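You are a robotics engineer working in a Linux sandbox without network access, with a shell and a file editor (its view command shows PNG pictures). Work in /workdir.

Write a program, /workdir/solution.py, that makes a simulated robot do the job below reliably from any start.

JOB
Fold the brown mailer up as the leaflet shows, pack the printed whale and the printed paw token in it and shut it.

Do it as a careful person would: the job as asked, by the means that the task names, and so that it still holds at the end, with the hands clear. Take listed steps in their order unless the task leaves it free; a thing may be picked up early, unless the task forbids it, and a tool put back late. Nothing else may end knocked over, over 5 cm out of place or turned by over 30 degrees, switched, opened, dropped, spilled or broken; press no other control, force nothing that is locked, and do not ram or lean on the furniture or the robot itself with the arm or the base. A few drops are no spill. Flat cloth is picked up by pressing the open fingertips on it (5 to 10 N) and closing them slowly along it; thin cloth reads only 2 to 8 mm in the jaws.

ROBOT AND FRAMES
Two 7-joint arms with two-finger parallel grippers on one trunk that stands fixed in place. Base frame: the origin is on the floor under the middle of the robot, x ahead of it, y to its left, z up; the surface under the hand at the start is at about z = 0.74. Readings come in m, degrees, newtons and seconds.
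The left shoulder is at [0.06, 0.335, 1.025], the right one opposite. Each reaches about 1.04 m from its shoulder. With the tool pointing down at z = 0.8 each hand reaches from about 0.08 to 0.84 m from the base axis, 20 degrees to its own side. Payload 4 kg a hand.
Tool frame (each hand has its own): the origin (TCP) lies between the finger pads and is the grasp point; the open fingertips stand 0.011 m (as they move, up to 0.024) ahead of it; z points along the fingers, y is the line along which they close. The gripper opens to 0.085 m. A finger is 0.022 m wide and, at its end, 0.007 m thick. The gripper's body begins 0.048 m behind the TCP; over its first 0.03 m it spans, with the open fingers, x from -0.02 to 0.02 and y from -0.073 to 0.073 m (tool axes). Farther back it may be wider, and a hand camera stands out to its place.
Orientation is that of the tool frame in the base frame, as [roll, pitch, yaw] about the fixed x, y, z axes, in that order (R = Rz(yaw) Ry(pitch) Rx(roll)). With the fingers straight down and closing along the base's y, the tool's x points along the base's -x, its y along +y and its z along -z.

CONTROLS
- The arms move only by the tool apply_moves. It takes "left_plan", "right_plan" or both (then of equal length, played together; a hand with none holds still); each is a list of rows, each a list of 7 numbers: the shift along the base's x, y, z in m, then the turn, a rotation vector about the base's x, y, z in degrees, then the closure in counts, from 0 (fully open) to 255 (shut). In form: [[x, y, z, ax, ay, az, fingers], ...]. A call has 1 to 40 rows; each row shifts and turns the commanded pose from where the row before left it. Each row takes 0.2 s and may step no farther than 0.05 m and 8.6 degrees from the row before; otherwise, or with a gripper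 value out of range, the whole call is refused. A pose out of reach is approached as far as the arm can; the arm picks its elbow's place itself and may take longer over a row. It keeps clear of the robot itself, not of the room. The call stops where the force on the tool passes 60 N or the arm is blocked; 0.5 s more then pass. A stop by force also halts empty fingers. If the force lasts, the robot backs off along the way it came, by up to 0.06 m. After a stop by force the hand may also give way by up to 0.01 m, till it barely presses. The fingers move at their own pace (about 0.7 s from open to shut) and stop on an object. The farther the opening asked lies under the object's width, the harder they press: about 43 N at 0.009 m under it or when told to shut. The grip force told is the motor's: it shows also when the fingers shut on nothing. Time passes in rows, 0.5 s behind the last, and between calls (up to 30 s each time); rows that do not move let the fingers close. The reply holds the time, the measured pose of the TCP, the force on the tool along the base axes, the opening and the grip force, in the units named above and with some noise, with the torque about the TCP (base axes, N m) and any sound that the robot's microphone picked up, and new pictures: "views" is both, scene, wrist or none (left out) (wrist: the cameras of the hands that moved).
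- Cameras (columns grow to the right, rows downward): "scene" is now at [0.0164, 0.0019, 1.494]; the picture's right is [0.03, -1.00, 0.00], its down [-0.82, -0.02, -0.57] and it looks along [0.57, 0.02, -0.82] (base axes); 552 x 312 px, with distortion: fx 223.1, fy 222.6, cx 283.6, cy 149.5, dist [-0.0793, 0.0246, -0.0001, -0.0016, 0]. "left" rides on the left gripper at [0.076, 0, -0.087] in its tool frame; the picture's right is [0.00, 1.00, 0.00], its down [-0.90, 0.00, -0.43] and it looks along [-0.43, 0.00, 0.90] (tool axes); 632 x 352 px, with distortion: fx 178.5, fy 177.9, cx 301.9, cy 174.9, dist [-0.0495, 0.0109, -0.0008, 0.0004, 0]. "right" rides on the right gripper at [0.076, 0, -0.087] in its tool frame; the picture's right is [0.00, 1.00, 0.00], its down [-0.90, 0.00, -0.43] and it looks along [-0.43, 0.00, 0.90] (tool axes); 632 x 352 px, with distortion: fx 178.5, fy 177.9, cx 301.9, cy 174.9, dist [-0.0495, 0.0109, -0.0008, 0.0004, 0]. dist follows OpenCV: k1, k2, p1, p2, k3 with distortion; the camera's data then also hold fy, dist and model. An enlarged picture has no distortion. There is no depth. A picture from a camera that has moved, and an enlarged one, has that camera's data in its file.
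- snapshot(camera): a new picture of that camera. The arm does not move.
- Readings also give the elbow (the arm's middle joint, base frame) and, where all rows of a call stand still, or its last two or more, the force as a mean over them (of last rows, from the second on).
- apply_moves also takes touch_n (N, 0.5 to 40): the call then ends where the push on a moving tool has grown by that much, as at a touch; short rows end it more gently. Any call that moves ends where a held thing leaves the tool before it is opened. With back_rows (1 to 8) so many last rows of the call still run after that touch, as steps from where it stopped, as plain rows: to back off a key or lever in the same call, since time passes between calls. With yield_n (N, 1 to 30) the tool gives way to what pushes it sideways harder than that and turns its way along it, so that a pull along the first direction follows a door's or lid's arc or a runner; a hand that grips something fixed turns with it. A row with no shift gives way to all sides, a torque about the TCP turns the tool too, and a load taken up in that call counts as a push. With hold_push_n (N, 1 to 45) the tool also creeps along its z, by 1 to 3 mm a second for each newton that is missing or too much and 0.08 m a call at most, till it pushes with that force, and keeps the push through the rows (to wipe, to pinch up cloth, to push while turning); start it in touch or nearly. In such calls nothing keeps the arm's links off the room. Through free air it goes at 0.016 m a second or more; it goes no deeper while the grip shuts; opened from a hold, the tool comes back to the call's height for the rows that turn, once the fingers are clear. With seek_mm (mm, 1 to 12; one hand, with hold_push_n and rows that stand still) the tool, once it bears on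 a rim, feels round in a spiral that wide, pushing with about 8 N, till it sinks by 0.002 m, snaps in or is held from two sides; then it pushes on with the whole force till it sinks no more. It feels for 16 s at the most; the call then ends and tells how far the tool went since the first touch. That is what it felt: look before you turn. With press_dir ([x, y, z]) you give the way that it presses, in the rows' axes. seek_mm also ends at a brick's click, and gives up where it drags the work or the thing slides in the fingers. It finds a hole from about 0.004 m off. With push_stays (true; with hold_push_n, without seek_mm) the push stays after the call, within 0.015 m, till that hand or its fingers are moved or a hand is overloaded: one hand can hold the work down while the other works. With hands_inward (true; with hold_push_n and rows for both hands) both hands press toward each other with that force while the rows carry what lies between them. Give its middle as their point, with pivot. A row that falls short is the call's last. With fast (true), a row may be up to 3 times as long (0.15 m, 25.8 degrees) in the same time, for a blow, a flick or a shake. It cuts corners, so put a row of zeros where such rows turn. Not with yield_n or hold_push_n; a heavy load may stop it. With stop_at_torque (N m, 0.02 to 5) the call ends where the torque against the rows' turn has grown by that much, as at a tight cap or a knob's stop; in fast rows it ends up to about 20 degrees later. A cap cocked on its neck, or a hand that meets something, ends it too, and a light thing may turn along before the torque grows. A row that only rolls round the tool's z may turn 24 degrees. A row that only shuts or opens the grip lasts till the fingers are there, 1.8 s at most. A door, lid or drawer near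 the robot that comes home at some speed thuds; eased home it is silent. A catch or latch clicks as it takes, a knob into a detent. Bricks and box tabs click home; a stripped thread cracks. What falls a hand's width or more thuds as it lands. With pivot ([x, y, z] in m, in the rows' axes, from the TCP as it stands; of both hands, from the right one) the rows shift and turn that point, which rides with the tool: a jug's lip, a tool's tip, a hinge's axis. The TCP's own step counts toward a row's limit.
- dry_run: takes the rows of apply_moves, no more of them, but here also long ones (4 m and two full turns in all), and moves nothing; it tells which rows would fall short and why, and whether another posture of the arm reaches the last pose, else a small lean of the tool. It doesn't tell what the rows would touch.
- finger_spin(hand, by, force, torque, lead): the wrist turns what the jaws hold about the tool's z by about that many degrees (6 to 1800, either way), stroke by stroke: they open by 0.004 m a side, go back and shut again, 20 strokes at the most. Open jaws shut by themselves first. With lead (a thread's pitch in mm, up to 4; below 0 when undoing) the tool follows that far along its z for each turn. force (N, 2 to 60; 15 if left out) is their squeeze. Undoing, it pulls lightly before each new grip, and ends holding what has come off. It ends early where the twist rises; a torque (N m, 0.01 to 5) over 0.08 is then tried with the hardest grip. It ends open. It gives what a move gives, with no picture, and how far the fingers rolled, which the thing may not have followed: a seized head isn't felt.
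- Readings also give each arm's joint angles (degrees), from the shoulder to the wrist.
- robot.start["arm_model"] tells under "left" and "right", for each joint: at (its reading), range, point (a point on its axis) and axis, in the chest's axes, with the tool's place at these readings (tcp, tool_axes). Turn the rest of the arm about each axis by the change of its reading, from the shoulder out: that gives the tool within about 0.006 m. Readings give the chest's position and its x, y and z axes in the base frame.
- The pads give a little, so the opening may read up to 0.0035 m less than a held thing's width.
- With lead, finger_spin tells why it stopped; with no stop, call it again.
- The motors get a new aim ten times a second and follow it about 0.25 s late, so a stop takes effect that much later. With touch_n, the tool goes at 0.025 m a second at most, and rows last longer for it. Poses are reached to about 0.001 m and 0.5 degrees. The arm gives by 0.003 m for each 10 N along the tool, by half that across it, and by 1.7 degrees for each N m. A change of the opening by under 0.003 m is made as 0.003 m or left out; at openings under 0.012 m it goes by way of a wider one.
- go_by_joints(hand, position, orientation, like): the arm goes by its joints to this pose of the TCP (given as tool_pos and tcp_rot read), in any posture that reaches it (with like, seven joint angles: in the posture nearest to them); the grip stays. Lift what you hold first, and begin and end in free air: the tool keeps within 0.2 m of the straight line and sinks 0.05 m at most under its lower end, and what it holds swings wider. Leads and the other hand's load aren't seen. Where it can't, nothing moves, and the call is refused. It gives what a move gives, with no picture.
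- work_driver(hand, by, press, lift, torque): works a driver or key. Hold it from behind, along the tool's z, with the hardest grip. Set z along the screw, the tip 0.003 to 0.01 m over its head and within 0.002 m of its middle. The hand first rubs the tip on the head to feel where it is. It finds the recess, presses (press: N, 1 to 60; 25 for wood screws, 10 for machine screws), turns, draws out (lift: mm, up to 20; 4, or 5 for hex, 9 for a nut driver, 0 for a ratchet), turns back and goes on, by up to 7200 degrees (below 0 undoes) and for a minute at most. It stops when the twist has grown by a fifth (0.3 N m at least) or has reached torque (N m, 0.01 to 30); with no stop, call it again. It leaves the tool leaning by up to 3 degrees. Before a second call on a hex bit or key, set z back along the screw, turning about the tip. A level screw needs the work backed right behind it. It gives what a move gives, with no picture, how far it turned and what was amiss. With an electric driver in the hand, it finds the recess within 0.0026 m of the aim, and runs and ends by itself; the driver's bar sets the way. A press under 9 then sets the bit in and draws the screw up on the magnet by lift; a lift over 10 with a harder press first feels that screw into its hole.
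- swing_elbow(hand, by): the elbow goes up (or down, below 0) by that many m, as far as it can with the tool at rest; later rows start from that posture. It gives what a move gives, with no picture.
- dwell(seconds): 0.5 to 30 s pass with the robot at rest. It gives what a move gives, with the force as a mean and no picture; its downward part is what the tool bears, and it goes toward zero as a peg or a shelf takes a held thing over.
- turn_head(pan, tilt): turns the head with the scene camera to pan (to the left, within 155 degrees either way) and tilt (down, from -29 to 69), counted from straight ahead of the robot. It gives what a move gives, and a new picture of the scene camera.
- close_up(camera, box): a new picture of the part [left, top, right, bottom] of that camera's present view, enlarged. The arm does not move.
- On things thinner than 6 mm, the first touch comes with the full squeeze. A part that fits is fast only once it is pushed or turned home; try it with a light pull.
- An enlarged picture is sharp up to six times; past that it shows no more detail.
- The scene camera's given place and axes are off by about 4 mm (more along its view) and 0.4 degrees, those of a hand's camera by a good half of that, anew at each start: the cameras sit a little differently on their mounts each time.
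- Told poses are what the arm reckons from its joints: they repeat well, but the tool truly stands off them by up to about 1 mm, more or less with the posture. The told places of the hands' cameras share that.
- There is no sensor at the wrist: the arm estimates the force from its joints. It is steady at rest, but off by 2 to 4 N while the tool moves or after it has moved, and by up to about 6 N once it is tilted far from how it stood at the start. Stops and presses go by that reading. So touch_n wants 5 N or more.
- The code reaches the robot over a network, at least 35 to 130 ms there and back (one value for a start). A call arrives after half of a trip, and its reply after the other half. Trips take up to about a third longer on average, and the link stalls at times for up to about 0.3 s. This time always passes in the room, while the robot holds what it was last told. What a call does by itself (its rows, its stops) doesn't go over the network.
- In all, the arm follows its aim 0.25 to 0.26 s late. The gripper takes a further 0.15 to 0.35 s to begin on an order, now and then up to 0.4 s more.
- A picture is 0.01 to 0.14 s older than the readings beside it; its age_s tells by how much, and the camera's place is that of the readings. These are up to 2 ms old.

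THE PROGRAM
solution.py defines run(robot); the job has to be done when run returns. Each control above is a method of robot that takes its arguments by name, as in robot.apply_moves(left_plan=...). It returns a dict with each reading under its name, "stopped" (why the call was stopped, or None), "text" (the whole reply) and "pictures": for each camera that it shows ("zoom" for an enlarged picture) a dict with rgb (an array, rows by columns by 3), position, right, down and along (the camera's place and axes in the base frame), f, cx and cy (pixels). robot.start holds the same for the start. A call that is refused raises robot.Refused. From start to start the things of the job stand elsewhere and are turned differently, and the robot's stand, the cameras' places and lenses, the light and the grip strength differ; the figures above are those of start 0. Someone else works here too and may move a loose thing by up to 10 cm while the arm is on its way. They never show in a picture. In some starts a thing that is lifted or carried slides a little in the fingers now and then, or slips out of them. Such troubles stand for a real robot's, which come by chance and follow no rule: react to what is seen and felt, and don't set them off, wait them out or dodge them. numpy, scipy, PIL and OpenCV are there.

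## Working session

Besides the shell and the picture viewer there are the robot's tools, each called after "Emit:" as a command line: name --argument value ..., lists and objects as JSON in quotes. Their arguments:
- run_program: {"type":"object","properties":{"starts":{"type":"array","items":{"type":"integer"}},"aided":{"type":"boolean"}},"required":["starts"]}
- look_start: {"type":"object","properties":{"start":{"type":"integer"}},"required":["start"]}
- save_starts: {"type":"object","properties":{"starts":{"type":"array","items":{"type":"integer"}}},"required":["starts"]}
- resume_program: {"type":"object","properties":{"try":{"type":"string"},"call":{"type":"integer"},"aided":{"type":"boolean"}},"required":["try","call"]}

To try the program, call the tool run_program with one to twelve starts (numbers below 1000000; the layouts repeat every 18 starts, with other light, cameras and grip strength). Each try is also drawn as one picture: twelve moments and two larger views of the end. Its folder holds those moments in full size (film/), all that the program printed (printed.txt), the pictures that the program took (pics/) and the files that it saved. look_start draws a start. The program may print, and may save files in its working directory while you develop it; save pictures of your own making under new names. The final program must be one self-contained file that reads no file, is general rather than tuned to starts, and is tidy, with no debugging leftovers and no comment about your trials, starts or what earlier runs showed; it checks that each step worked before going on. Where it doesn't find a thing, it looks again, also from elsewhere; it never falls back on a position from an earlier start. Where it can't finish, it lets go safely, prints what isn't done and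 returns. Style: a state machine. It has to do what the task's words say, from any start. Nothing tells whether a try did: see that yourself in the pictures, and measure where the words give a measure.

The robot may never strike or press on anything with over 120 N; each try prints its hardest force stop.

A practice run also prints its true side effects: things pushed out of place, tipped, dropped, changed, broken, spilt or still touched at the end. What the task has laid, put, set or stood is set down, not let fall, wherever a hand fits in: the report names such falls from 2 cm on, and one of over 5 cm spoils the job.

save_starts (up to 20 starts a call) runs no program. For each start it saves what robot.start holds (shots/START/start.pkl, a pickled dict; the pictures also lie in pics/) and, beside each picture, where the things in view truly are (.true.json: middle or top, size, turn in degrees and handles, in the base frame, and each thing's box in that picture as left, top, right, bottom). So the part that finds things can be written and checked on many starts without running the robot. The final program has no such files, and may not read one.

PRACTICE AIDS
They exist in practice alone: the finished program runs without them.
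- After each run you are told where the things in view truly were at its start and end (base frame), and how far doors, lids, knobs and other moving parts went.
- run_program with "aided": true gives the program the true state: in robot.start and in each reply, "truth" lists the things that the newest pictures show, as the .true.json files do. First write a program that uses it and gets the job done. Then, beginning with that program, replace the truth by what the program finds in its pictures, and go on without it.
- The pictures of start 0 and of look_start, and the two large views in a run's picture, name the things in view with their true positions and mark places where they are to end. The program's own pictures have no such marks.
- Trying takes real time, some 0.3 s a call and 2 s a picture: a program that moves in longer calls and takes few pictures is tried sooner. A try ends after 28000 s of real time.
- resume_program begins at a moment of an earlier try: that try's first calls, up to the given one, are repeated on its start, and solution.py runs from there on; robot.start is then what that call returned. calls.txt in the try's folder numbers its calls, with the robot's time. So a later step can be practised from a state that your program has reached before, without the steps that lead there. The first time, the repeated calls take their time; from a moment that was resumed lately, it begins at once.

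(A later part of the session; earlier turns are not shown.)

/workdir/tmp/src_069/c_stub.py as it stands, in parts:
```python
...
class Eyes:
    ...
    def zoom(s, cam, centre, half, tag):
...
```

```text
truly, at the end (base frame, m): brown mailer middle [0.479, -0.045, 0.741], turned -89.0 degrees; printed whale middle [0.482, -0.011, 0.751], turned 6.0 degrees; brown mailer inside top [0.483, -0.045, 0.743], turned -89.0 degrees; printed paw token middle [0.474, -0.076, 0.751], turned -91.0 degrees; shipping box middle [0.645, -0.419, 0.77], turned 89.0 degrees; brown mailer right wall top middle [0.48, -0.125, 0.8], turned to 94.0 degrees (shut 90.0, open 0.0); brown mailer left wall top middle [0.478, 0.035, 0.8], turned to 93.7 degrees (shut 90.0, open 0.0); brown mailer right outer wall middle [0.48, -0.128, 0.771], turned to 89.5 degrees (shut 90.0, open 0.0); brown mailer left outer wall middle [0.478, 0.039, 0.771], turned to 89.5 degrees (shut 90.0, open 0.0); brown mailer right inner wall middle [0.48, -0.121, 0.771], turned to 85.3 degrees (shut 90.0, open 0.0); brown mailer left inner wall middle [0.478, 0.031, 0.771], turned to 85.6 degrees (shut 90.0, open 0.0); brown mailer right lid wing middle [0.481, -0.115, 0.777], turned to 96.2 degrees (shut 90.0, open 0.0); brown mailer left lid wing middle [0.479, 0.026, 0.777], turned to 93.6 degrees (shut 90.0, open 0.0); brown mailer lid middle [0.479, -0.045, 0.798], turned to 91.4 degrees (shut 90.0, open 0.0); brown mailer tuck flap middle [0.432, -0.045, 0.77], turned to 88.2 degrees (shut 90.0, open 0.0); brown mailer front wall middle [0.429, -0.045, 0.771], turned to 89.2 degrees (shut 90.0, open 0.0)
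truly, parts that move: brown mailer left inner wall turns from 90 (shut) to 0 (open) degrees: -0 at the start, -0 to 109.9 on the way, 85.6 at the end; brown mailer left wall top turns from 90 (shut) to 0 (open) degrees: -0 at the start, -0 to 97.9 on the way, 93.7 at the end; brown mailer left outer wall turns from 90 (shut) to 0 (open) degrees: -0 at the start, -0 to 90.5 on the way, 89.5 at the end; brown mailer left front ear turns from 90 (shut) to 0 (open) degrees: -0 at the start, -21.1 to 159.7 on the way, 89.4 at the end; brown mailer left back ear turns from 90 (shut) to 0 (open) degrees: 0 at the start, -28.2 to 159.3 on the way, 89.4 at the end; brown mailer right front ear turns from 90 (shut) to 0 (open) degrees: -0 at the start, -21.1 to 157.8 on the way, 89.4 at the end; brown mailer left lid wing turns from 90 (shut) to 0 (open) degrees: 0 at the start, 0 to 159.2 on the way, 93.6 at the end; brown mailer right outer wall turns from 90 (shut) to 0 (open) degrees: -0 at the start, -0 to 90.5 on the way, 89.5 at the end
The mailer is folded, packed and shut.

start 118: the program ran to its end; ended at 745 s after 337 calls; force stops 0; side effects: none; picture: runs/070_start118/film.png
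truly, at the start (base frame, m): brown mailer middle [0.539, -0.069, 0.741], turned -72.0 degrees; printed whale middle [0.562, 0.279, 0.748], turned 42.0 degrees; brown mailer inside top [0.543, -0.068, 0.743], turned -72.0 degrees; printed paw token middle [0.58, -0.389, 0.748], turned -109.0 degrees; brown mailer right inner wall middle [0.595, -0.238, 0.741], turned to -0.0 degrees (shut 90.0, open 0.0); brown mailer right wall top middle [0.585, -0.208, 0.741], turned to -0.0 degrees (shut 90.0, open 0.0); brown mailer left inner wall middle [0.483, 0.1, 0.741], turned to -0.0 degrees (shut 90.0, open 0.0); shipping box middle [0.737, -0.447, 0.77], turned -38.0 degrees; brown mailer left wall top middle [0.493, 0.069, 0.741], turned to -0.0 degrees (shut 90.0, open 0.0); brown mailer right front ear middle [0.498, -0.19, 0.741], turned to -0.0 degrees (shut 90.0, open 0.0); brown mailer left outer wall middle [0.503, 0.038, 0.741], turned to -0.0 degrees (shut 90.0, open 0.0); brown mailer right outer wall middle [0.574, -0.176, 0.741], turned to -0.0 degrees (shut 90.0, open 0.0); brown mailer left front ear middle [0.434, 0.003, 0.741], turned to -0.0 degrees (shut 90.0, open 0.0); brown mailer left back ear middle [0.58, 0.051, 0.741], turned to 0.0 degrees (shut 90.0, open 0.0); brown mailer right back ear middle [0.644, -0.141, 0.741], turned to 0.0 degrees (shut 90.0, open 0.0); brown mailer front wall middle [0.465, -0.094, 0.741], turned to 0.0 degrees (shut 90.0, open 0.0)
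truly, at the end (base frame, m): brown mailer middle [0.478, -0.019, 0.741], turned -90.0 degrees; printed whale middle [0.479, 0.015, 0.751], turned 5.0 degrees; brown mailer inside top [0.482, -0.019, 0.743], turned -90.0 degrees; printed paw token middle [0.472, -0.052, 0.751], turned -110.0 degrees; brown mailer right wall top middle [0.478, -0.099, 0.8], turned to 94.1 degrees (shut 90.0, open 0.0); brown mailer left wall top middle [0.478, 0.061, 0.8], turned to 94.0 degrees (shut 90.0, open 0.0); brown mailer right outer wall middle [0.478, -0.102, 0.771], turned to 89.5 degrees (shut 90.0, open 0.0); brown mailer left outer wall middle [0.478, 0.065, 0.771], turned to 89.5 degrees (shut 90.0, open 0.0); brown mailer right inner wall middle [0.478, -0.095, 0.771], turned to 85.2 degrees (shut 90.0, open 0.0); brown mailer right lid wing middle [0.48, -0.089, 0.777], turned to 95.1 degrees (shut 90.0, open 0.0); brown mailer left inner wall middle [0.478, 0.057, 0.771], turned to 85.3 degrees (shut 90.0, open 0.0); brown mailer left lid wing middle [0.479, 0.052, 0.777], turned to 92.7 degrees (shut 90.0, open 0.0); shipping box middle [0.737, -0.447, 0.77], turned -38.0 degrees; brown mailer lid middle [0.478, -0.019, 0.798], turned to 91.4 degrees (shut 90.0, open 0.0); brown mailer tuck flap middle [0.432, -0.019, 0.77], turned to 88.1 degrees (shut 90.0, open 0.0); brown mailer back wall middle [0.526, -0.019, 0.771], turned to 91.1 degrees (shut 90.0, open 0.0)
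truly, parts that move: brown mailer right inner wall turns from 90 (shut) to 0 (open) degrees: -0 at the start, -0 to 100.5 on the way, 85.2 at the end; brown mailer right wall top turns from 90 (shut) to 0 (open) degrees: -0 at the start, -0.5 to 98.4 on the way, 94.1 at the end; brown mailer left inner wall turns from 90 (shut) to 0 (open) degrees: -0 at the start, -0 to 100.1 on the way, 85.3 at the end; brown mailer left wall top turns from 90 (shut) to 0 (open) degrees: -0 at the start, -0 to 97.7 on the way, 94 at the end; brown mailer right front ear turns from 90 (shut) to 0 (open) degrees: -0 at the start, -14.3 to 161.5 on the way, 89.4 at the end; brown mailer left outer wall turns from 90 (shut) to 0 (open) degrees: -0 at the start, -0 to 90.5 on the way, 89.5 at the end; brown mailer right outer wall turns from 90 (shut) to 0 (open) degrees: -0 at the start, -0 to 90.5 on the way, 89.5 at the end; brown mailer left front ear turns from 90 (shut) to 0 (open) degrees: -0 at the start, -14.3 to 158.3 on the way, 89.4 at the end
The mailer is folded, packed and shut.

start 119: the program ran to its end; ended at 767 s after 348 calls; force stops 0; side effects: none; picture: runs/070_start119/film.png
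truly, at the start (base frame, m): brown mailer middle [0.536, -0.016, 0.741], turned -64.0 degrees; printed whale middle [0.597, 0.285, 0.748], turned -165.0 degrees; brown mailer inside top [0.539, -0.014, 0.743], turned -64.0 degrees; printed paw token middle [0.594, -0.352, 0.748], turned -69.0 degrees; brown mailer right inner wall middle [0.615, -0.175, 0.741], turned to -0.0 degrees (shut 90.0, open 0.0); brown mailer left inner wall middle [0.457, 0.143, 0.741], turned to -0.0 degrees (shut 90.0, open 0.0); brown mailer right front ear middle [0.512, -0.141, 0.741], turned to -0.0 degrees (shut 90.0, open 0.0); brown mailer right wall top middle [0.601, -0.147, 0.741], turned to -0.0 degrees (shut 90.0, open 0.0); brown mailer left wall top middle [0.471, 0.115, 0.741], turned to -0.0 degrees (shut 90.0, open 0.0); brown mailer left back ear middle [0.56, 0.109, 0.741], turned to 0.0 degrees (shut 90.0, open 0.0); brown mailer left outer wall middle [0.486, 0.085, 0.741], turned to -0.0 degrees (shut 90.0, open 0.0); brown mailer right outer wall middle [0.586, -0.117, 0.741], turned to -0.0 degrees (shut 90.0, open 0.0); brown mailer left lid wing middle [0.633, 0.137, 0.741], turned to 0.0 degrees (shut 90.0, open 0.0); brown mailer left front ear middle [0.422, 0.04, 0.741], turned to -0.0 degrees (shut 90.0, open 0.0); brown mailer right back ear middle [0.65, -0.072, 0.741], turned to 0.0 degrees (shut 90.0, open 0.0); shipping box middle [0.794, -0.453, 0.77], turned -145.0 degrees
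truly, at the end (base frame, m): brown mailer middle [0.476, -0.031, 0.741], turned -89.0 degrees; printed whale middle [0.479, 0.005, 0.751], turned 4.0 degrees; brown mailer inside top [0.48, -0.03, 0.743], turned -89.0 degrees; printed paw token middle [0.473, -0.062, 0.751], turned -73.0 degrees; brown mailer right wall top middle [0.477, -0.111, 0.8], turned to 94.1 degrees (shut 90.0, open 0.0); brown mailer left wall top middle [0.475, 0.05, 0.8], turned to 93.9 degrees (shut 90.0, open 0.0); brown mailer right outer wall middle [0.477, -0.114, 0.771], turned to 89.5 degrees (shut 90.0, open 0.0); brown mailer left outer wall middle [0.475, 0.053, 0.771], turned to 89.5 degrees (shut 90.0, open 0.0); brown mailer right inner wall middle [0.477, -0.107, 0.771], turned to 85.2 degrees (shut 90.0, open 0.0); brown mailer left inner wall middle [0.475, 0.046, 0.771], turned to 85.4 degrees (shut 90.0, open 0.0); brown mailer left lid wing middle [0.477, 0.04, 0.777], turned to 93.2 degrees (shut 90.0, open 0.0); brown mailer lid middle [0.477, -0.031, 0.798], turned to 91.4 degrees (shut 90.0, open 0.0); brown mailer tuck flap middle [0.43, -0.031, 0.77], turned to 88.1 degrees (shut 90.0, open 0.0); brown mailer front wall middle [0.427, -0.031, 0.771], turned to 89.3 degrees (shut 90.0, open 0.0); brown mailer back wall middle [0.525, -0.03, 0.771], turned to 91.1 degrees (shut 90.0, open 0.0); shipping box middle [0.794, -0.453, 0.77], turned -145.0 degrees
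truly, parts that move: brown mailer right inner wall turns from 90 (shut) to 0 (open) degrees: -0 at the start, -0 to 109.3 on the way, 85.2 at the end; brown mailer left inner wall turns from 90 (shut) to 0 (open) degrees: -0 at the start, -0 to 109.3 on the way, 85.4 at the end; brown mailer right front ear turns from 90 (shut) to 0 (open) degrees: -0 at the start, -14.8 to 159.9 on the way, 89.4 at the end; brown mailer right wall top turns from 90 (shut) to 0 (open) degrees: -0 at the start, -0.4 to 98.7 on the way, 94.1 at the end; brown mailer left wall top turns from 90 (shut) to 0 (open) degrees: -0 at the start, -0 to 97.5 on the way, 93.9 at the end; brown mailer left back ear turns from 90 (shut) to 0 (open) degrees: 0 at the start, -25.2 to 158.2 on the way, 89.4 at the end; brown mailer left outer wall turns from 90 (shut) to 0 (open) degrees: -0 at the start, -0 to 90.4 on the way, 89.5 at the end; brown mailer right outer wall turns from 90 (shut) to 0 (open) degrees: -0 at the start, -0 to 90.5 on the way, 89.5 at the end
The mailer is folded, packed and shut.

start 120: the program ran to its end; ended at 825 s after 373 calls; force stops 0; side effects: none; picture: runs/070_start120/film.png
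truly, at the start (base frame, m): brown mailer middle [0.58, 0.017, 0.741], turned -78.0 degrees; printed whale middle [0.628, 0.318, 0.748], turned -8.0 degrees; brown mailer inside top [0.584, 0.018, 0.743], turned -78.0 degrees; printed paw token middle [0.656, -0.359, 0.748], turned -95.0 degrees; brown mailer left inner wall middle [0.542, 0.191, 0.741], turned to -0.0 degrees (shut 90.0, open 0.0); brown mailer left wall top middle [0.549, 0.16, 0.741], turned to -0.0 degrees (shut 90.0, open 0.0); brown mailer left outer wall middle [0.556, 0.127, 0.741], turned to -0.0 degrees (shut 90.0, open 0.0); brown mailer left front ear middle [0.484, 0.1, 0.741], turned to -0.0 degrees (shut 90.0, open 0.0); brown mailer left back ear middle [0.634, 0.132, 0.741], turned to 0.0 degrees (shut 90.0, open 0.0); brown mailer front wall middle [0.504, 0.0, 0.741], turned to 0.0 degrees (shut 90.0, open 0.0); brown mailer left lid wing middle [0.712, 0.141, 0.741], turned to 0.0 degrees (shut 90.0, open 0.0); brown mailer back wall middle [0.657, 0.034, 0.741], turned to -0.0 degrees (shut 90.0, open 0.0); brown mailer right front ear middle [0.527, -0.098, 0.741], turned to -0.0 degrees (shut 90.0, open 0.0); brown mailer right inner wall middle [0.618, -0.157, 0.741], turned to -0.0 degrees (shut 90.0, open 0.0); brown mailer right wall top middle [0.612, -0.125, 0.741], turned to -0.0 degrees (shut 90.0, open 0.0); brown mailer right outer wall middle [0.605, -0.093, 0.741], turned to -0.0 degrees (shut 90.0, open 0.0)
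truly, at the end (base frame, m): brown mailer middle [0.524, 0.007, 0.741], turned -91.0 degrees; printed whale middle [0.53, 0.043, 0.751], turned 10.0 degrees; brown mailer inside top [0.528, 0.007, 0.743], turned -91.0 degrees; printed paw token middle [0.518, -0.026, 0.751], turned -119.0 degrees; brown mailer right wall top middle [0.523, -0.074, 0.8], turned to 94.1 degrees (shut 90.0, open 0.0); brown mailer left wall top middle [0.525, 0.087, 0.8], turned to 94.0 degrees (shut 90.0, open 0.0); brown mailer right outer wall middle [0.523, -0.077, 0.771], turned to 89.5 degrees (shut 90.0, open 0.0); brown mailer left outer wall middle [0.525, 0.09, 0.771], turned to 89.5 degrees (shut 90.0, open 0.0); brown mailer right inner wall middle [0.523, -0.07, 0.771], turned to 85.1 degrees (shut 90.0, open 0.0); brown mailer left inner wall middle [0.525, 0.083, 0.771], turned to 85.3 degrees (shut 90.0, open 0.0); brown mailer left lid wing middle [0.527, 0.078, 0.777], turned to 92.7 degrees (shut 90.0, open 0.0); brown mailer lid middle [0.524, 0.007, 0.798], turned to 91.5 degrees (shut 90.0, open 0.0); shipping box middle [0.813, -0.39, 0.77], turned -173.0 degrees; brown mailer back wall middle [0.572, 0.006, 0.771], turned to 91.1 degrees (shut 90.0, open 0.0); brown mailer tuck flap middle [0.478, 0.007, 0.77], turned to 88.1 degrees (shut 90.0, open 0.0); brown mailer front wall middle [0.475, 0.007, 0.771], turned to 89.3 degrees (shut 90.0, open 0.0)
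truly, parts that move: brown mailer left inner wall turns from 90 (shut) to 0 (open) degrees: -0 at the start, -0 to 100.1 on the way, 85.3 at the end; brown mailer left wall top turns from 90 (shut) to 0 (open) degrees: -0 at the start, -0 to 97.4 on the way, 94 at the end; brown mailer left outer wall turns from 90 (shut) to 0 (open) degrees: -0 at the start, -0 to 90.5 on the way, 89.5 at the end; brown mailer left front ear turns from 90 (shut) to 0 (open) degrees: -0 at the start, -2.5 to 157.8 on the way, 89.4 at the end; brown mailer left back ear turns from 90 (shut) to 0 (open) degrees: 0 at the start, -26.3 to 157.2 on the way, 89.4 at the end; brown mailer front wall turns from 90 (shut) to 0 (open) degrees: 0 at the start, -2.3 to 135.7 on the way, 89.3 at the end; brown mailer left lid wing turns from 90 (shut) to 0 (open) degrees: 0 at the start, 0 to 157.5 on the way, 92.7 at the end; brown mailer back wall turns from 90 (shut) to 0 (open) degrees: -0 at the start, -0 to 147.3 on the way, 91.1 at the end
pack the token: the thing slipped out of the right hand
The mailer is folded, packed and shut.

start 121: the program ran to its end; ended at 265 s after 112 calls; force stops 0; side effects: none; picture: runs/070_start121/film.png
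truly, at the start (base frame, m): brown mailer middle [0.482, -0.008, 0.741], turned -82.0 degrees; printed whale middle [0.564, 0.201, 0.748], turned 81.0 degrees; brown mailer inside top [0.486, -0.008, 0.743], turned -82.0 degrees; printed paw token middle [0.498, -0.409, 0.748], turned -71.0 degrees; brown mailer left inner wall middle [0.457, 0.168, 0.741], turned to -0.0 degrees (shut 90.0, open 0.0); brown mailer left wall top middle [0.461, 0.136, 0.741], turned to -0.0 degrees (shut 90.0, open 0.0); brown mailer left back ear middle [0.544, 0.103, 0.741], turned to 0.0 degrees (shut 90.0, open 0.0); brown mailer left outer wall middle [0.466, 0.104, 0.741], turned to -0.0 degrees (shut 90.0, open 0.0); brown mailer left lid wing middle [0.622, 0.106, 0.741], turned to 0.0 degrees (shut 90.0, open 0.0); brown mailer right inner wall middle [0.506, -0.184, 0.741], turned to -0.0 degrees (shut 90.0, open 0.0); brown mailer left front ear middle [0.391, 0.081, 0.741], turned to -0.0 degrees (shut 90.0, open 0.0); brown mailer right wall top middle [0.502, -0.153, 0.741], turned to -0.0 degrees (shut 90.0, open 0.0); brown mailer back wall middle [0.559, 0.003, 0.741], turned to -0.0 degrees (shut 90.0, open 0.0); brown mailer right outer wall middle [0.497, -0.12, 0.741], turned to -0.0 degrees (shut 90.0, open 0.0); brown mailer right front ear middle [0.419, -0.119, 0.741], turned to -0.0 degrees (shut 90.0, open 0.0); brown mailer lid middle [0.636, 0.013, 0.741], turned to -0.0 degrees (shut 90.0, open 0.0)
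truly, at the end (base frame, m): brown mailer middle [0.385, -0.014, 0.763], turned -91.0 degrees; printed whale middle [0.564, 0.201, 0.748], turned 81.0 degrees; brown mailer inside top [0.389, -0.014, 0.762], turned -91.0 degrees; printed paw token middle [0.498, -0.409, 0.748], turned -71.0 degrees; brown mailer right inner wall middle [0.383, -0.192, 0.763], turned to -0.0 degrees (shut 90.0, open 0.0); brown mailer left inner wall middle [0.386, 0.164, 0.763], turned to -0.0 degrees (shut 90.0, open 0.0); brown mailer right wall top middle [0.383, -0.16, 0.763], turned to -0.0 degrees (shut 90.0, open 0.0); brown mailer left wall top middle [0.386, 0.132, 0.763], turned to -0.0 degrees (shut 90.0, open 0.0); brown mailer right front ear middle [0.346, -0.115, 0.81], turned to -6.9 degrees (shut 90.0, open 0.0); brown mailer left front ear middle [0.348, 0.087, 0.81], turned to -6.9 degrees (shut 90.0, open 0.0); brown mailer right outer wall middle [0.384, -0.127, 0.763], turned to 0.0 degrees (shut 90.0, open 0.0); brown mailer left outer wall middle [0.386, 0.099, 0.763], turned to 0.0 degrees (shut 90.0, open 0.0); brown mailer right back ear middle [0.456, -0.116, 0.742], turned to 0.1 degrees (shut 90.0, open 0.0); brown mailer left back ear middle [0.458, 0.087, 0.742], turned to 0.1 degrees (shut 90.0, open 0.0); brown mailer right lid wing middle [0.535, -0.109, 0.742], turned to 0.1 degrees (shut 90.0, open 0.0); brown mailer left lid wing middle [0.536, 0.078, 0.742], turned to 0.1 degrees (shut 90.0, open 0.0)
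truly, parts that move: brown mailer left inner wall turns from 90 (shut) to 0 (open) degrees: -0 at the start, -0 to -0 on the way, -0 at the end; brown mailer left wall top turns from 90 (shut) to 0 (open) degrees: -0 at the start, -0 to -0 on the way, -0 at the end; brown mailer left back ear turns from 90 (shut) to 0 (open) degrees: 0 at the start, 0 to 0.1 on the way, 0.1 at the end; brown mailer left outer wall turns from 90 (shut) to 0 (open) degrees: -0 at the start, -0 to 0.1 on the way, 0 at the end; brown mailer left lid wing turns from 90 (shut) to 0 (open) degrees: 0 at the start, 0 to 0.1 on the way, 0.1 at the end; brown mailer right inner wall turns from 90 (shut) to 0 (open) degrees: -0 at the start, -0 to -0 on the way, -0 at the end; brown mailer left front ear turns from 90 (shut) to 0 (open) degrees: -0 at the start, -18.5 to 0.1 on the way, -6.9 at the end; brown mailer right wall top turns from 90 (shut) to 0 (open) degrees: -0 at the start, -0 to -0 on the way, -0 at the end
Not done: raise the front wall; raise the back wall; slide the mailer back; fold the left ears in; fold the right ears in; square the back wall; roll the left wall over; roll the right wall over; pack the whale; pack the token; crease the tuck flap; fold the left wing in; fold the right wing in; shut the lid
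```

```bash
cd /workdir; awk '{printf "%s:%s:%s ", $1,$2,substr($4,1,2)}' runs/070_start121/calls.txt | cut -c380-1500; echo; ls runs/070_start121/pics | grep png | tr '\n' ' ' | sed 's/.png//g' | cut -c130-800; echo; python3 - <<'E'
import cv2,glob,numpy as np
F=sorted(glob.glob('/workdir/runs/070_start121/pics/*zoom.png'))
F=[f for f in F if int(f.split('/')[-1][:3])>50][:12]
T=[]
for k,f in enumerate(F):
    if k%4==3: continue
    im=cv2.resize(cv2.imread(f),(400,224)); cv2.putText(im,f.split('/')[-1][:3],(2,14),0,0.5,(0,255,255)); T.append(im)
cv2.imwrite('/workdir/tmp/a.png',np.vstack([np.hstack(T[i:i+3]) for i in (0,3,6)]))
E
```

```text
:ap 37:80.0:ap 38:80.1:cl 39:80.1:cl 40:80.2:cl 41:80.2:cl 42:84.8:ap 43:84.8:sn 44:89.4:ap 45:91.3:ap 46:92.9:ap 47:94.8:ap 48:95.8:ap 49:98.7:ap 50:99.7:ap 51:101.7:ap 52:103.6:ap 53:106.0:ap 54:108.1:ap 55:111.4:ap 56:113.6:ap 57:116.9:ap 58:117.0:cl 59:117.0:cl 60:117.1:cl 61:117.2:cl 62:124.3:ap 63:124.3:sn 64:125.3:ap 65:127.3:ap 66:129.3:ap 67:134.0:ap 68:135.3:ap 69:138.7:ap 70:154.2:dw 71:156.1:ap 72:161.4:ap 73:163.5:ap 74:166.9:ap 75:166.9:cl 76:167.0:cl 77:167.0:cl 78:167.1:cl 79:173.8:ap 80:173.9:sn 81:174.9:ap 82:176.8:ap 83:178.8:ap 84:183.4:ap 85:184.7:ap 86:187.1:ap 87:202.6:dw 88:204.4:ap 89:209.6:ap 90:211.8:ap 91:215.1:ap 92:215.2:cl 93:215.2:cl 94:215.3:cl 95:215.3:cl 96:222.3:ap 97:222.3:sn 98:223.3:ap 99:225.3:ap 100:227.2:ap 101:232.6:ap 102:234.0:ap 103:236.3:ap 104:251.9:dw 105:253.6:ap 106:258.9:ap 107:261.0:ap 108:264.4:ap 109:264.5:cl 110:264.5:cl 111:264.6:cl 112:264.6:cl 

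om 035_zoom 036_zoom 037_zoom 040_right 049_zoom 050_zoom 051_zoom 052_zoom 054_right 074_zoom 075_zoom 076_zoom 077_zoom 080_left 095_zoom 096_zoom 097_zoom 098_zoom 101_left 116_zoom 117_zoom 118_zoom 119_zoom 121_left 135_zoom 136_zoom 137_zoom 138_zoom 
```

View /workdir/tmp/a.png

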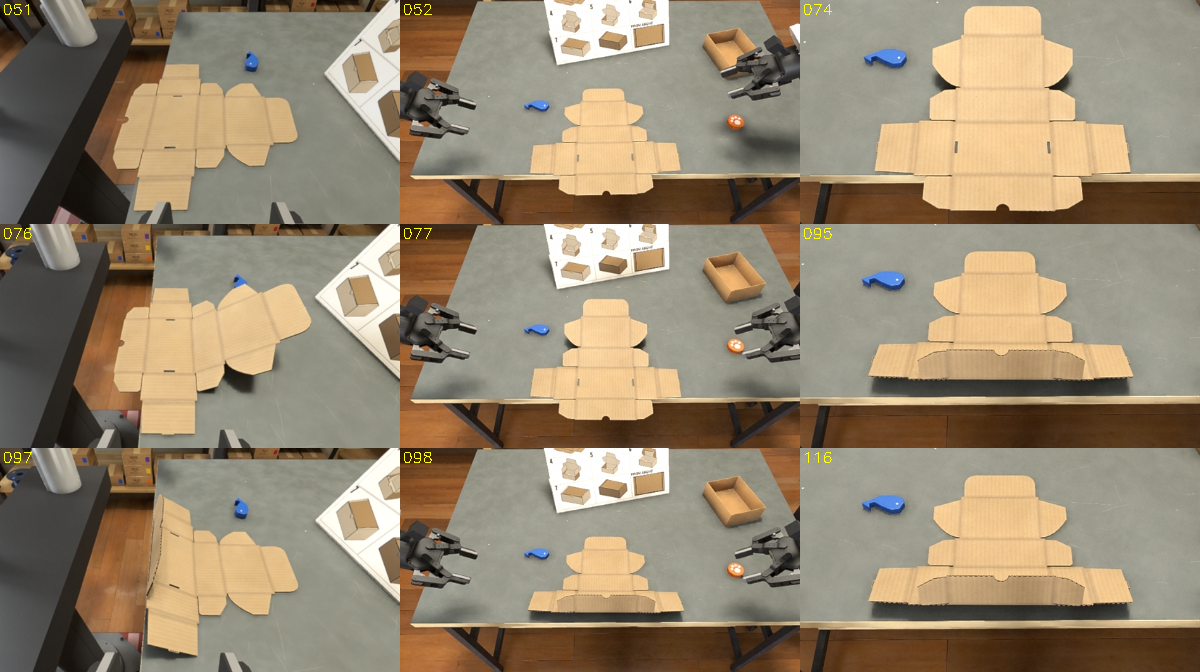

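```bash
cd /workdir; md5sum solution.py; wc -l src/*.py solution.py; ls runs/070_start121; cat runs/070_start121/printed.txt
```

```text
f48dfe9f41ac10508314b7693e55091d  solution.py
   231 src/a_geo.py
   143 src/b_arms.py
   231 src/c1_view.py
   180 src/c2_fit.py
   212 src/c3_eyes.py
    65 src/c_stub.py
   500 src/d_moves.py
   152 src/e_job.py
   149 src/z_hook.py
  1649 solution.py
  3512 total
calls.txt
film
film.png
pics
printed.txt
solution.py
Not done: raise the front wall; raise the back wall; slide the mailer back; fold the left ears in; fold the right ears in; square the back wall; roll the left wall over; roll the right wall over; pack the whale; pack the token; crease the tuck flap; fold the left wing in; fold the right wing in; shut the lid
```

```bash
cd /workdir; cat src/c2_fit.py
```

```text
def refine(views, frame, folds, hinges, reaches):
    """Moves the mailer and turns these hinges till its contours lie on the edges in the views."""
    guess = values = np.array([frame.x, frame.y, frame.yaw, *(folds[name] for name in hinges)])
    spread = np.array([30, 30, 10] + [4] * len(hinges))

    def state(x):
        return Frame(x[0], x[1], frame.z, x[2]), {**folds, **dict(zip(hinges, x[3:]))}

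    for reach in reaches:
        matches = [match_edges(view, *state(values), reach) for view in views]
        matches = [(*match[:3], match[3] * min(1, 3 / reach)) for match in matches]
        values = least_squares(lambda x: np.concatenate([
            0.6 * edge_errors(views, matches, *state(x)), (x - guess) / spread]), values, max_nfev=6).x
    return state(values)


def agreement(views, frame, folds, reach=2.5):
    """For each contour point in view, from -1 to 1, whether the pictures show an edge there."""
    marks = [np.zeros(0)]
    for view in views:
        contour = OUTLINE.seen(view, frame, folds)
        if len(contour.chosen):
            steps, strength = edge_strength(view, contour, reach)
            shown = np.clip(strength / np.where(contour.free, 0.15, 0.1)[:, None], 0, 1)
            best = (shown * (1 - 0.4 * (steps / reach) ** 2)).max(1)
            marks.append((2 * best - 1) * np.where(contour.free, 1, 0.5))
    return np.concatenate(marks)


def scan_hinge(views, frame, folds, name):
    """The angle of one hinge that the views bear out best; the present one where they show nothing."""
    free = name.endswith(('ear', 'wing', 'tuck', 'front', 'back'))
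    angles = np.arange(-9, 125 if free else 94, 1.5 if name in ('back', 'lid') else 3)
    marks = [agreement(views, frame, {**folds, name: angle}) for angle in angles]
    # Close to the rim the lid's edges double those of the walls, so there their number must not count.
    scores = np.array([500 * mark.mean() if name == 'lid' else mark.sum() for mark in marks])
    return float(angles[np.argmax(scores - 0.03 * np.abs(angles - folds[name]))])


def latched(folds):
    """The folds that the standing side walls hold fast."""
    sides = tuple(side for side in SIDES.values() if folds[f'{side} outer'] > 82)
    return {name: angle for name, angle in TRAY.items()
            if angle and sides and name.startswith((*sides, 'front'))}


class Fit(NamedTuple):
    agreement: float
    frame: Frame
    folds: dict


def fit_mailer(views, frame, guesses, hinges):
    """The mailer's state as it is found from a rough frame and the best of the guessed folds."""
    frame, _ = refine(views, frame, guesses[0], [], (12, 6))
    guesses = [dict(guess) for guess in guesses]
    for folds in guesses:
        for name in hinges:
            folds[name] = scan_hinge(views, frame, folds, name)
    folds = max(guesses, key=lambda guess: agreement(views, frame, guess).sum())
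    fast = {'floor': folds['floor'], **latched(folds)}
    frame, folds = refine(views, frame, {**folds, **fast}, [name for name in folds if name not in fast], (8, 5, 3))
    return Fit(agreement(views, frame, folds).mean(), frame, folds)


def find_table_edge(view, frame):
    """The x at which the table ends in front of the flat blank, or None."""
    grid = table_grid(Frame(*frame[:3]), (-260, -50), (-200, 200), 1)
    pixels = view.project(grid)
    colours = view.colours(pixels)
    hidden = cv2.dilate(OUTLINE.shadow(view, frame, FLAT, grid).astype(np.uint8), np.ones((13, 13))) > 0
    change = np.linalg.norm(colours[4:] - colours[:-4], axis=-1) / (colours[4:].mean(-1) + 15)
    on_table = (np.abs(warmth(colours[4:])) < 0.08) & view.within(pixels[:-4], 2) & ~hidden[4:]
    profile = (np.minimum(change, 0.6) * on_table).mean(1)
    if profile.max() < 0.1:
        return None
    rise = np.flatnonzero(profile > 0.6 * profile.max())[-1]
    row = max(0, rise - 5) + change[max(0, rise - 5):rise + 3].mean(1).argmax()
    return float(grid[row + 2, 0, 0])


# ------------------------------------------------------------------------------------ things

THING_HEIGHT = 16


class Thing(NamedTuple):
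    """A thing to be packed: its width in the jaws and where the TCP sets it down in the tray."""
    name: str
    width: float
    slot: tuple


class Seen(NamedTuple):
    """Where a thing is to be gripped, the way that its length points, and the table that it covers."""
    place: np.ndarray
    yaw: float
    cover: np.ndarray
    on_edge: bool = False


WHALE = Thing('whale', 34, (-12, 28))
TOKEN = Thing('token', 46, (-5, -26))


def long_axis(cover):
    return np.linalg.svd(cover - cover.mean(0), full_matrices=False)[2][0]


def heading(axis):
    return np.degrees(np.arctan2(axis[1], axis[0]))


def find_whale(view, grid):
    """The blue patch of the right size. Its footprint is blue at its foot and at its top."""
    step = grid[1, 0, 0] - grid[0, 0, 0]
    foot, top = (warmth(view.colours(view.project(grid + height * UP))) < -0.1 for height in (1, THING_HEIGHT - 1))
    blue = cv2.morphologyEx((foot & top).astype(np.uint8), cv2.MORPH_CLOSE, np.ones((3, 3)))
    _, labels, boxes, _ = cv2.connectedComponentsWithStats(blue)
    areas = boxes[:, cv2.CC_STAT_AREA] * step ** 2
    fitting = (areas > 500) & (areas < 2800) & (boxes[:, 2:4].max(1) * step < 105)
    if not fitting.any():
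        return None
    cover = grid[labels == np.argmin(np.where(fitting, np.abs(areas - 1600), np.inf))]
    middle, axis = cover.mean(0), long_axis(cover)
    axis *= np.sign((((cover - middle) @ axis) ** 3).sum())
    belly = cover[np.abs((cover - middle) @ axis + 8) < 11].mean(0)
    return Seen(belly, heading(axis) - 7, cover)


def token_patches(mask, step, on_edge):
    """The filled hull of each patch of the token's size and shape that lies wholly in the mask."""
    mask = cv2.morphologyEx(mask.astype(np.uint8), cv2.MORPH_OPEN, np.ones((3, 3)))
    for contour in cv2.findContours(mask, cv2.RETR_LIST, cv2.CHAIN_APPROX_NONE)[0]:
        hull = cv2.convexHull(contour)
        narrow, wide = step * np.sort(cv2.minAreaRect(hull)[1])
        area = cv2.contourArea(hull)
        whole = contour.min() > 0 and (contour.max((0, 1)) < np.array(mask.shape[::-1]) - 1).all()
        if on_edge:
            fitting = 12 < narrow < 46 and 42 < wide < 74 and cv2.contourArea(contour) > 0.7 * area
        else:
            fitting = (34 < narrow < 60 and wide < 74 and cv2.contourArea(contour) > 0.4 * area
                       and 4 * np.pi * area > 0.86 * cv2.arcLength(hull, True) ** 2)
        if whole and fitting:
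            yield cv2.fillConvexPoly(np.zeros_like(mask), hull, 1) > 0


def find_token(view, grid):
    """The round patch that is redder than card. On the table warmth outlines it, next to card redness."""
    step = grid[1, 0, 0] - grid[0, 0, 0]
    for on_edge, height, margin in ((False, THING_HEIGHT, 0.13), (True, TOKEN.width, 0.2)):
        rgb = view.colours(view.project(grid + height / 2 * UP))
        warm, red = warmth(rgb), (rgb[..., 0] - 2 * rgb[..., 1] + rgb[..., 2]) / (rgb.sum(-1) + 20)
        unburnt = rgb[..., 0] * view.exposure[0] < WHITE
        for least_warmth, least_red in ((0.09, -1), (0.14, 0), (0.14, 0.1), (0.14, 0.16), (0.14, 0.22)):
            for patch in token_patches((warm > least_warmth) & (red > least_red * warm), step, on_edge):
                lit = rgb[patch, 0].mean() > GREY / 2
                if lit and warm[patch].mean() > 0.11 and (red - margin * warm)[patch & unburnt].sum() >= 0:
                    cover = grid[patch]
                    return Seen(cover.mean(0), heading(long_axis(cover)), cover, on_edge)
    return None


FINDERS = {WHALE: find_whale, TOKEN: find_token}


def find_on_table(thing, view, grid):
    """The first find that has bare table round it, and so is no part of the room beyond."""
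    ring = 60 * np.array([(*cs(angle), 0) for angle in range(0, 360, 10)])
    for _ in range(4):
        seen = FINDERS[thing](view, grid)
        if not seen:
            break
        colours = view.colours(view.project(seen.place + ring)[None])
        if ((np.abs(warmth(colours)) < 0.09) & (colours.mean(-1) > 0.4 * GREY)).mean() > 0.5:
            return seen
        view.blot(seen.cover + THING_HEIGHT / 2 * UP)
    return None
```

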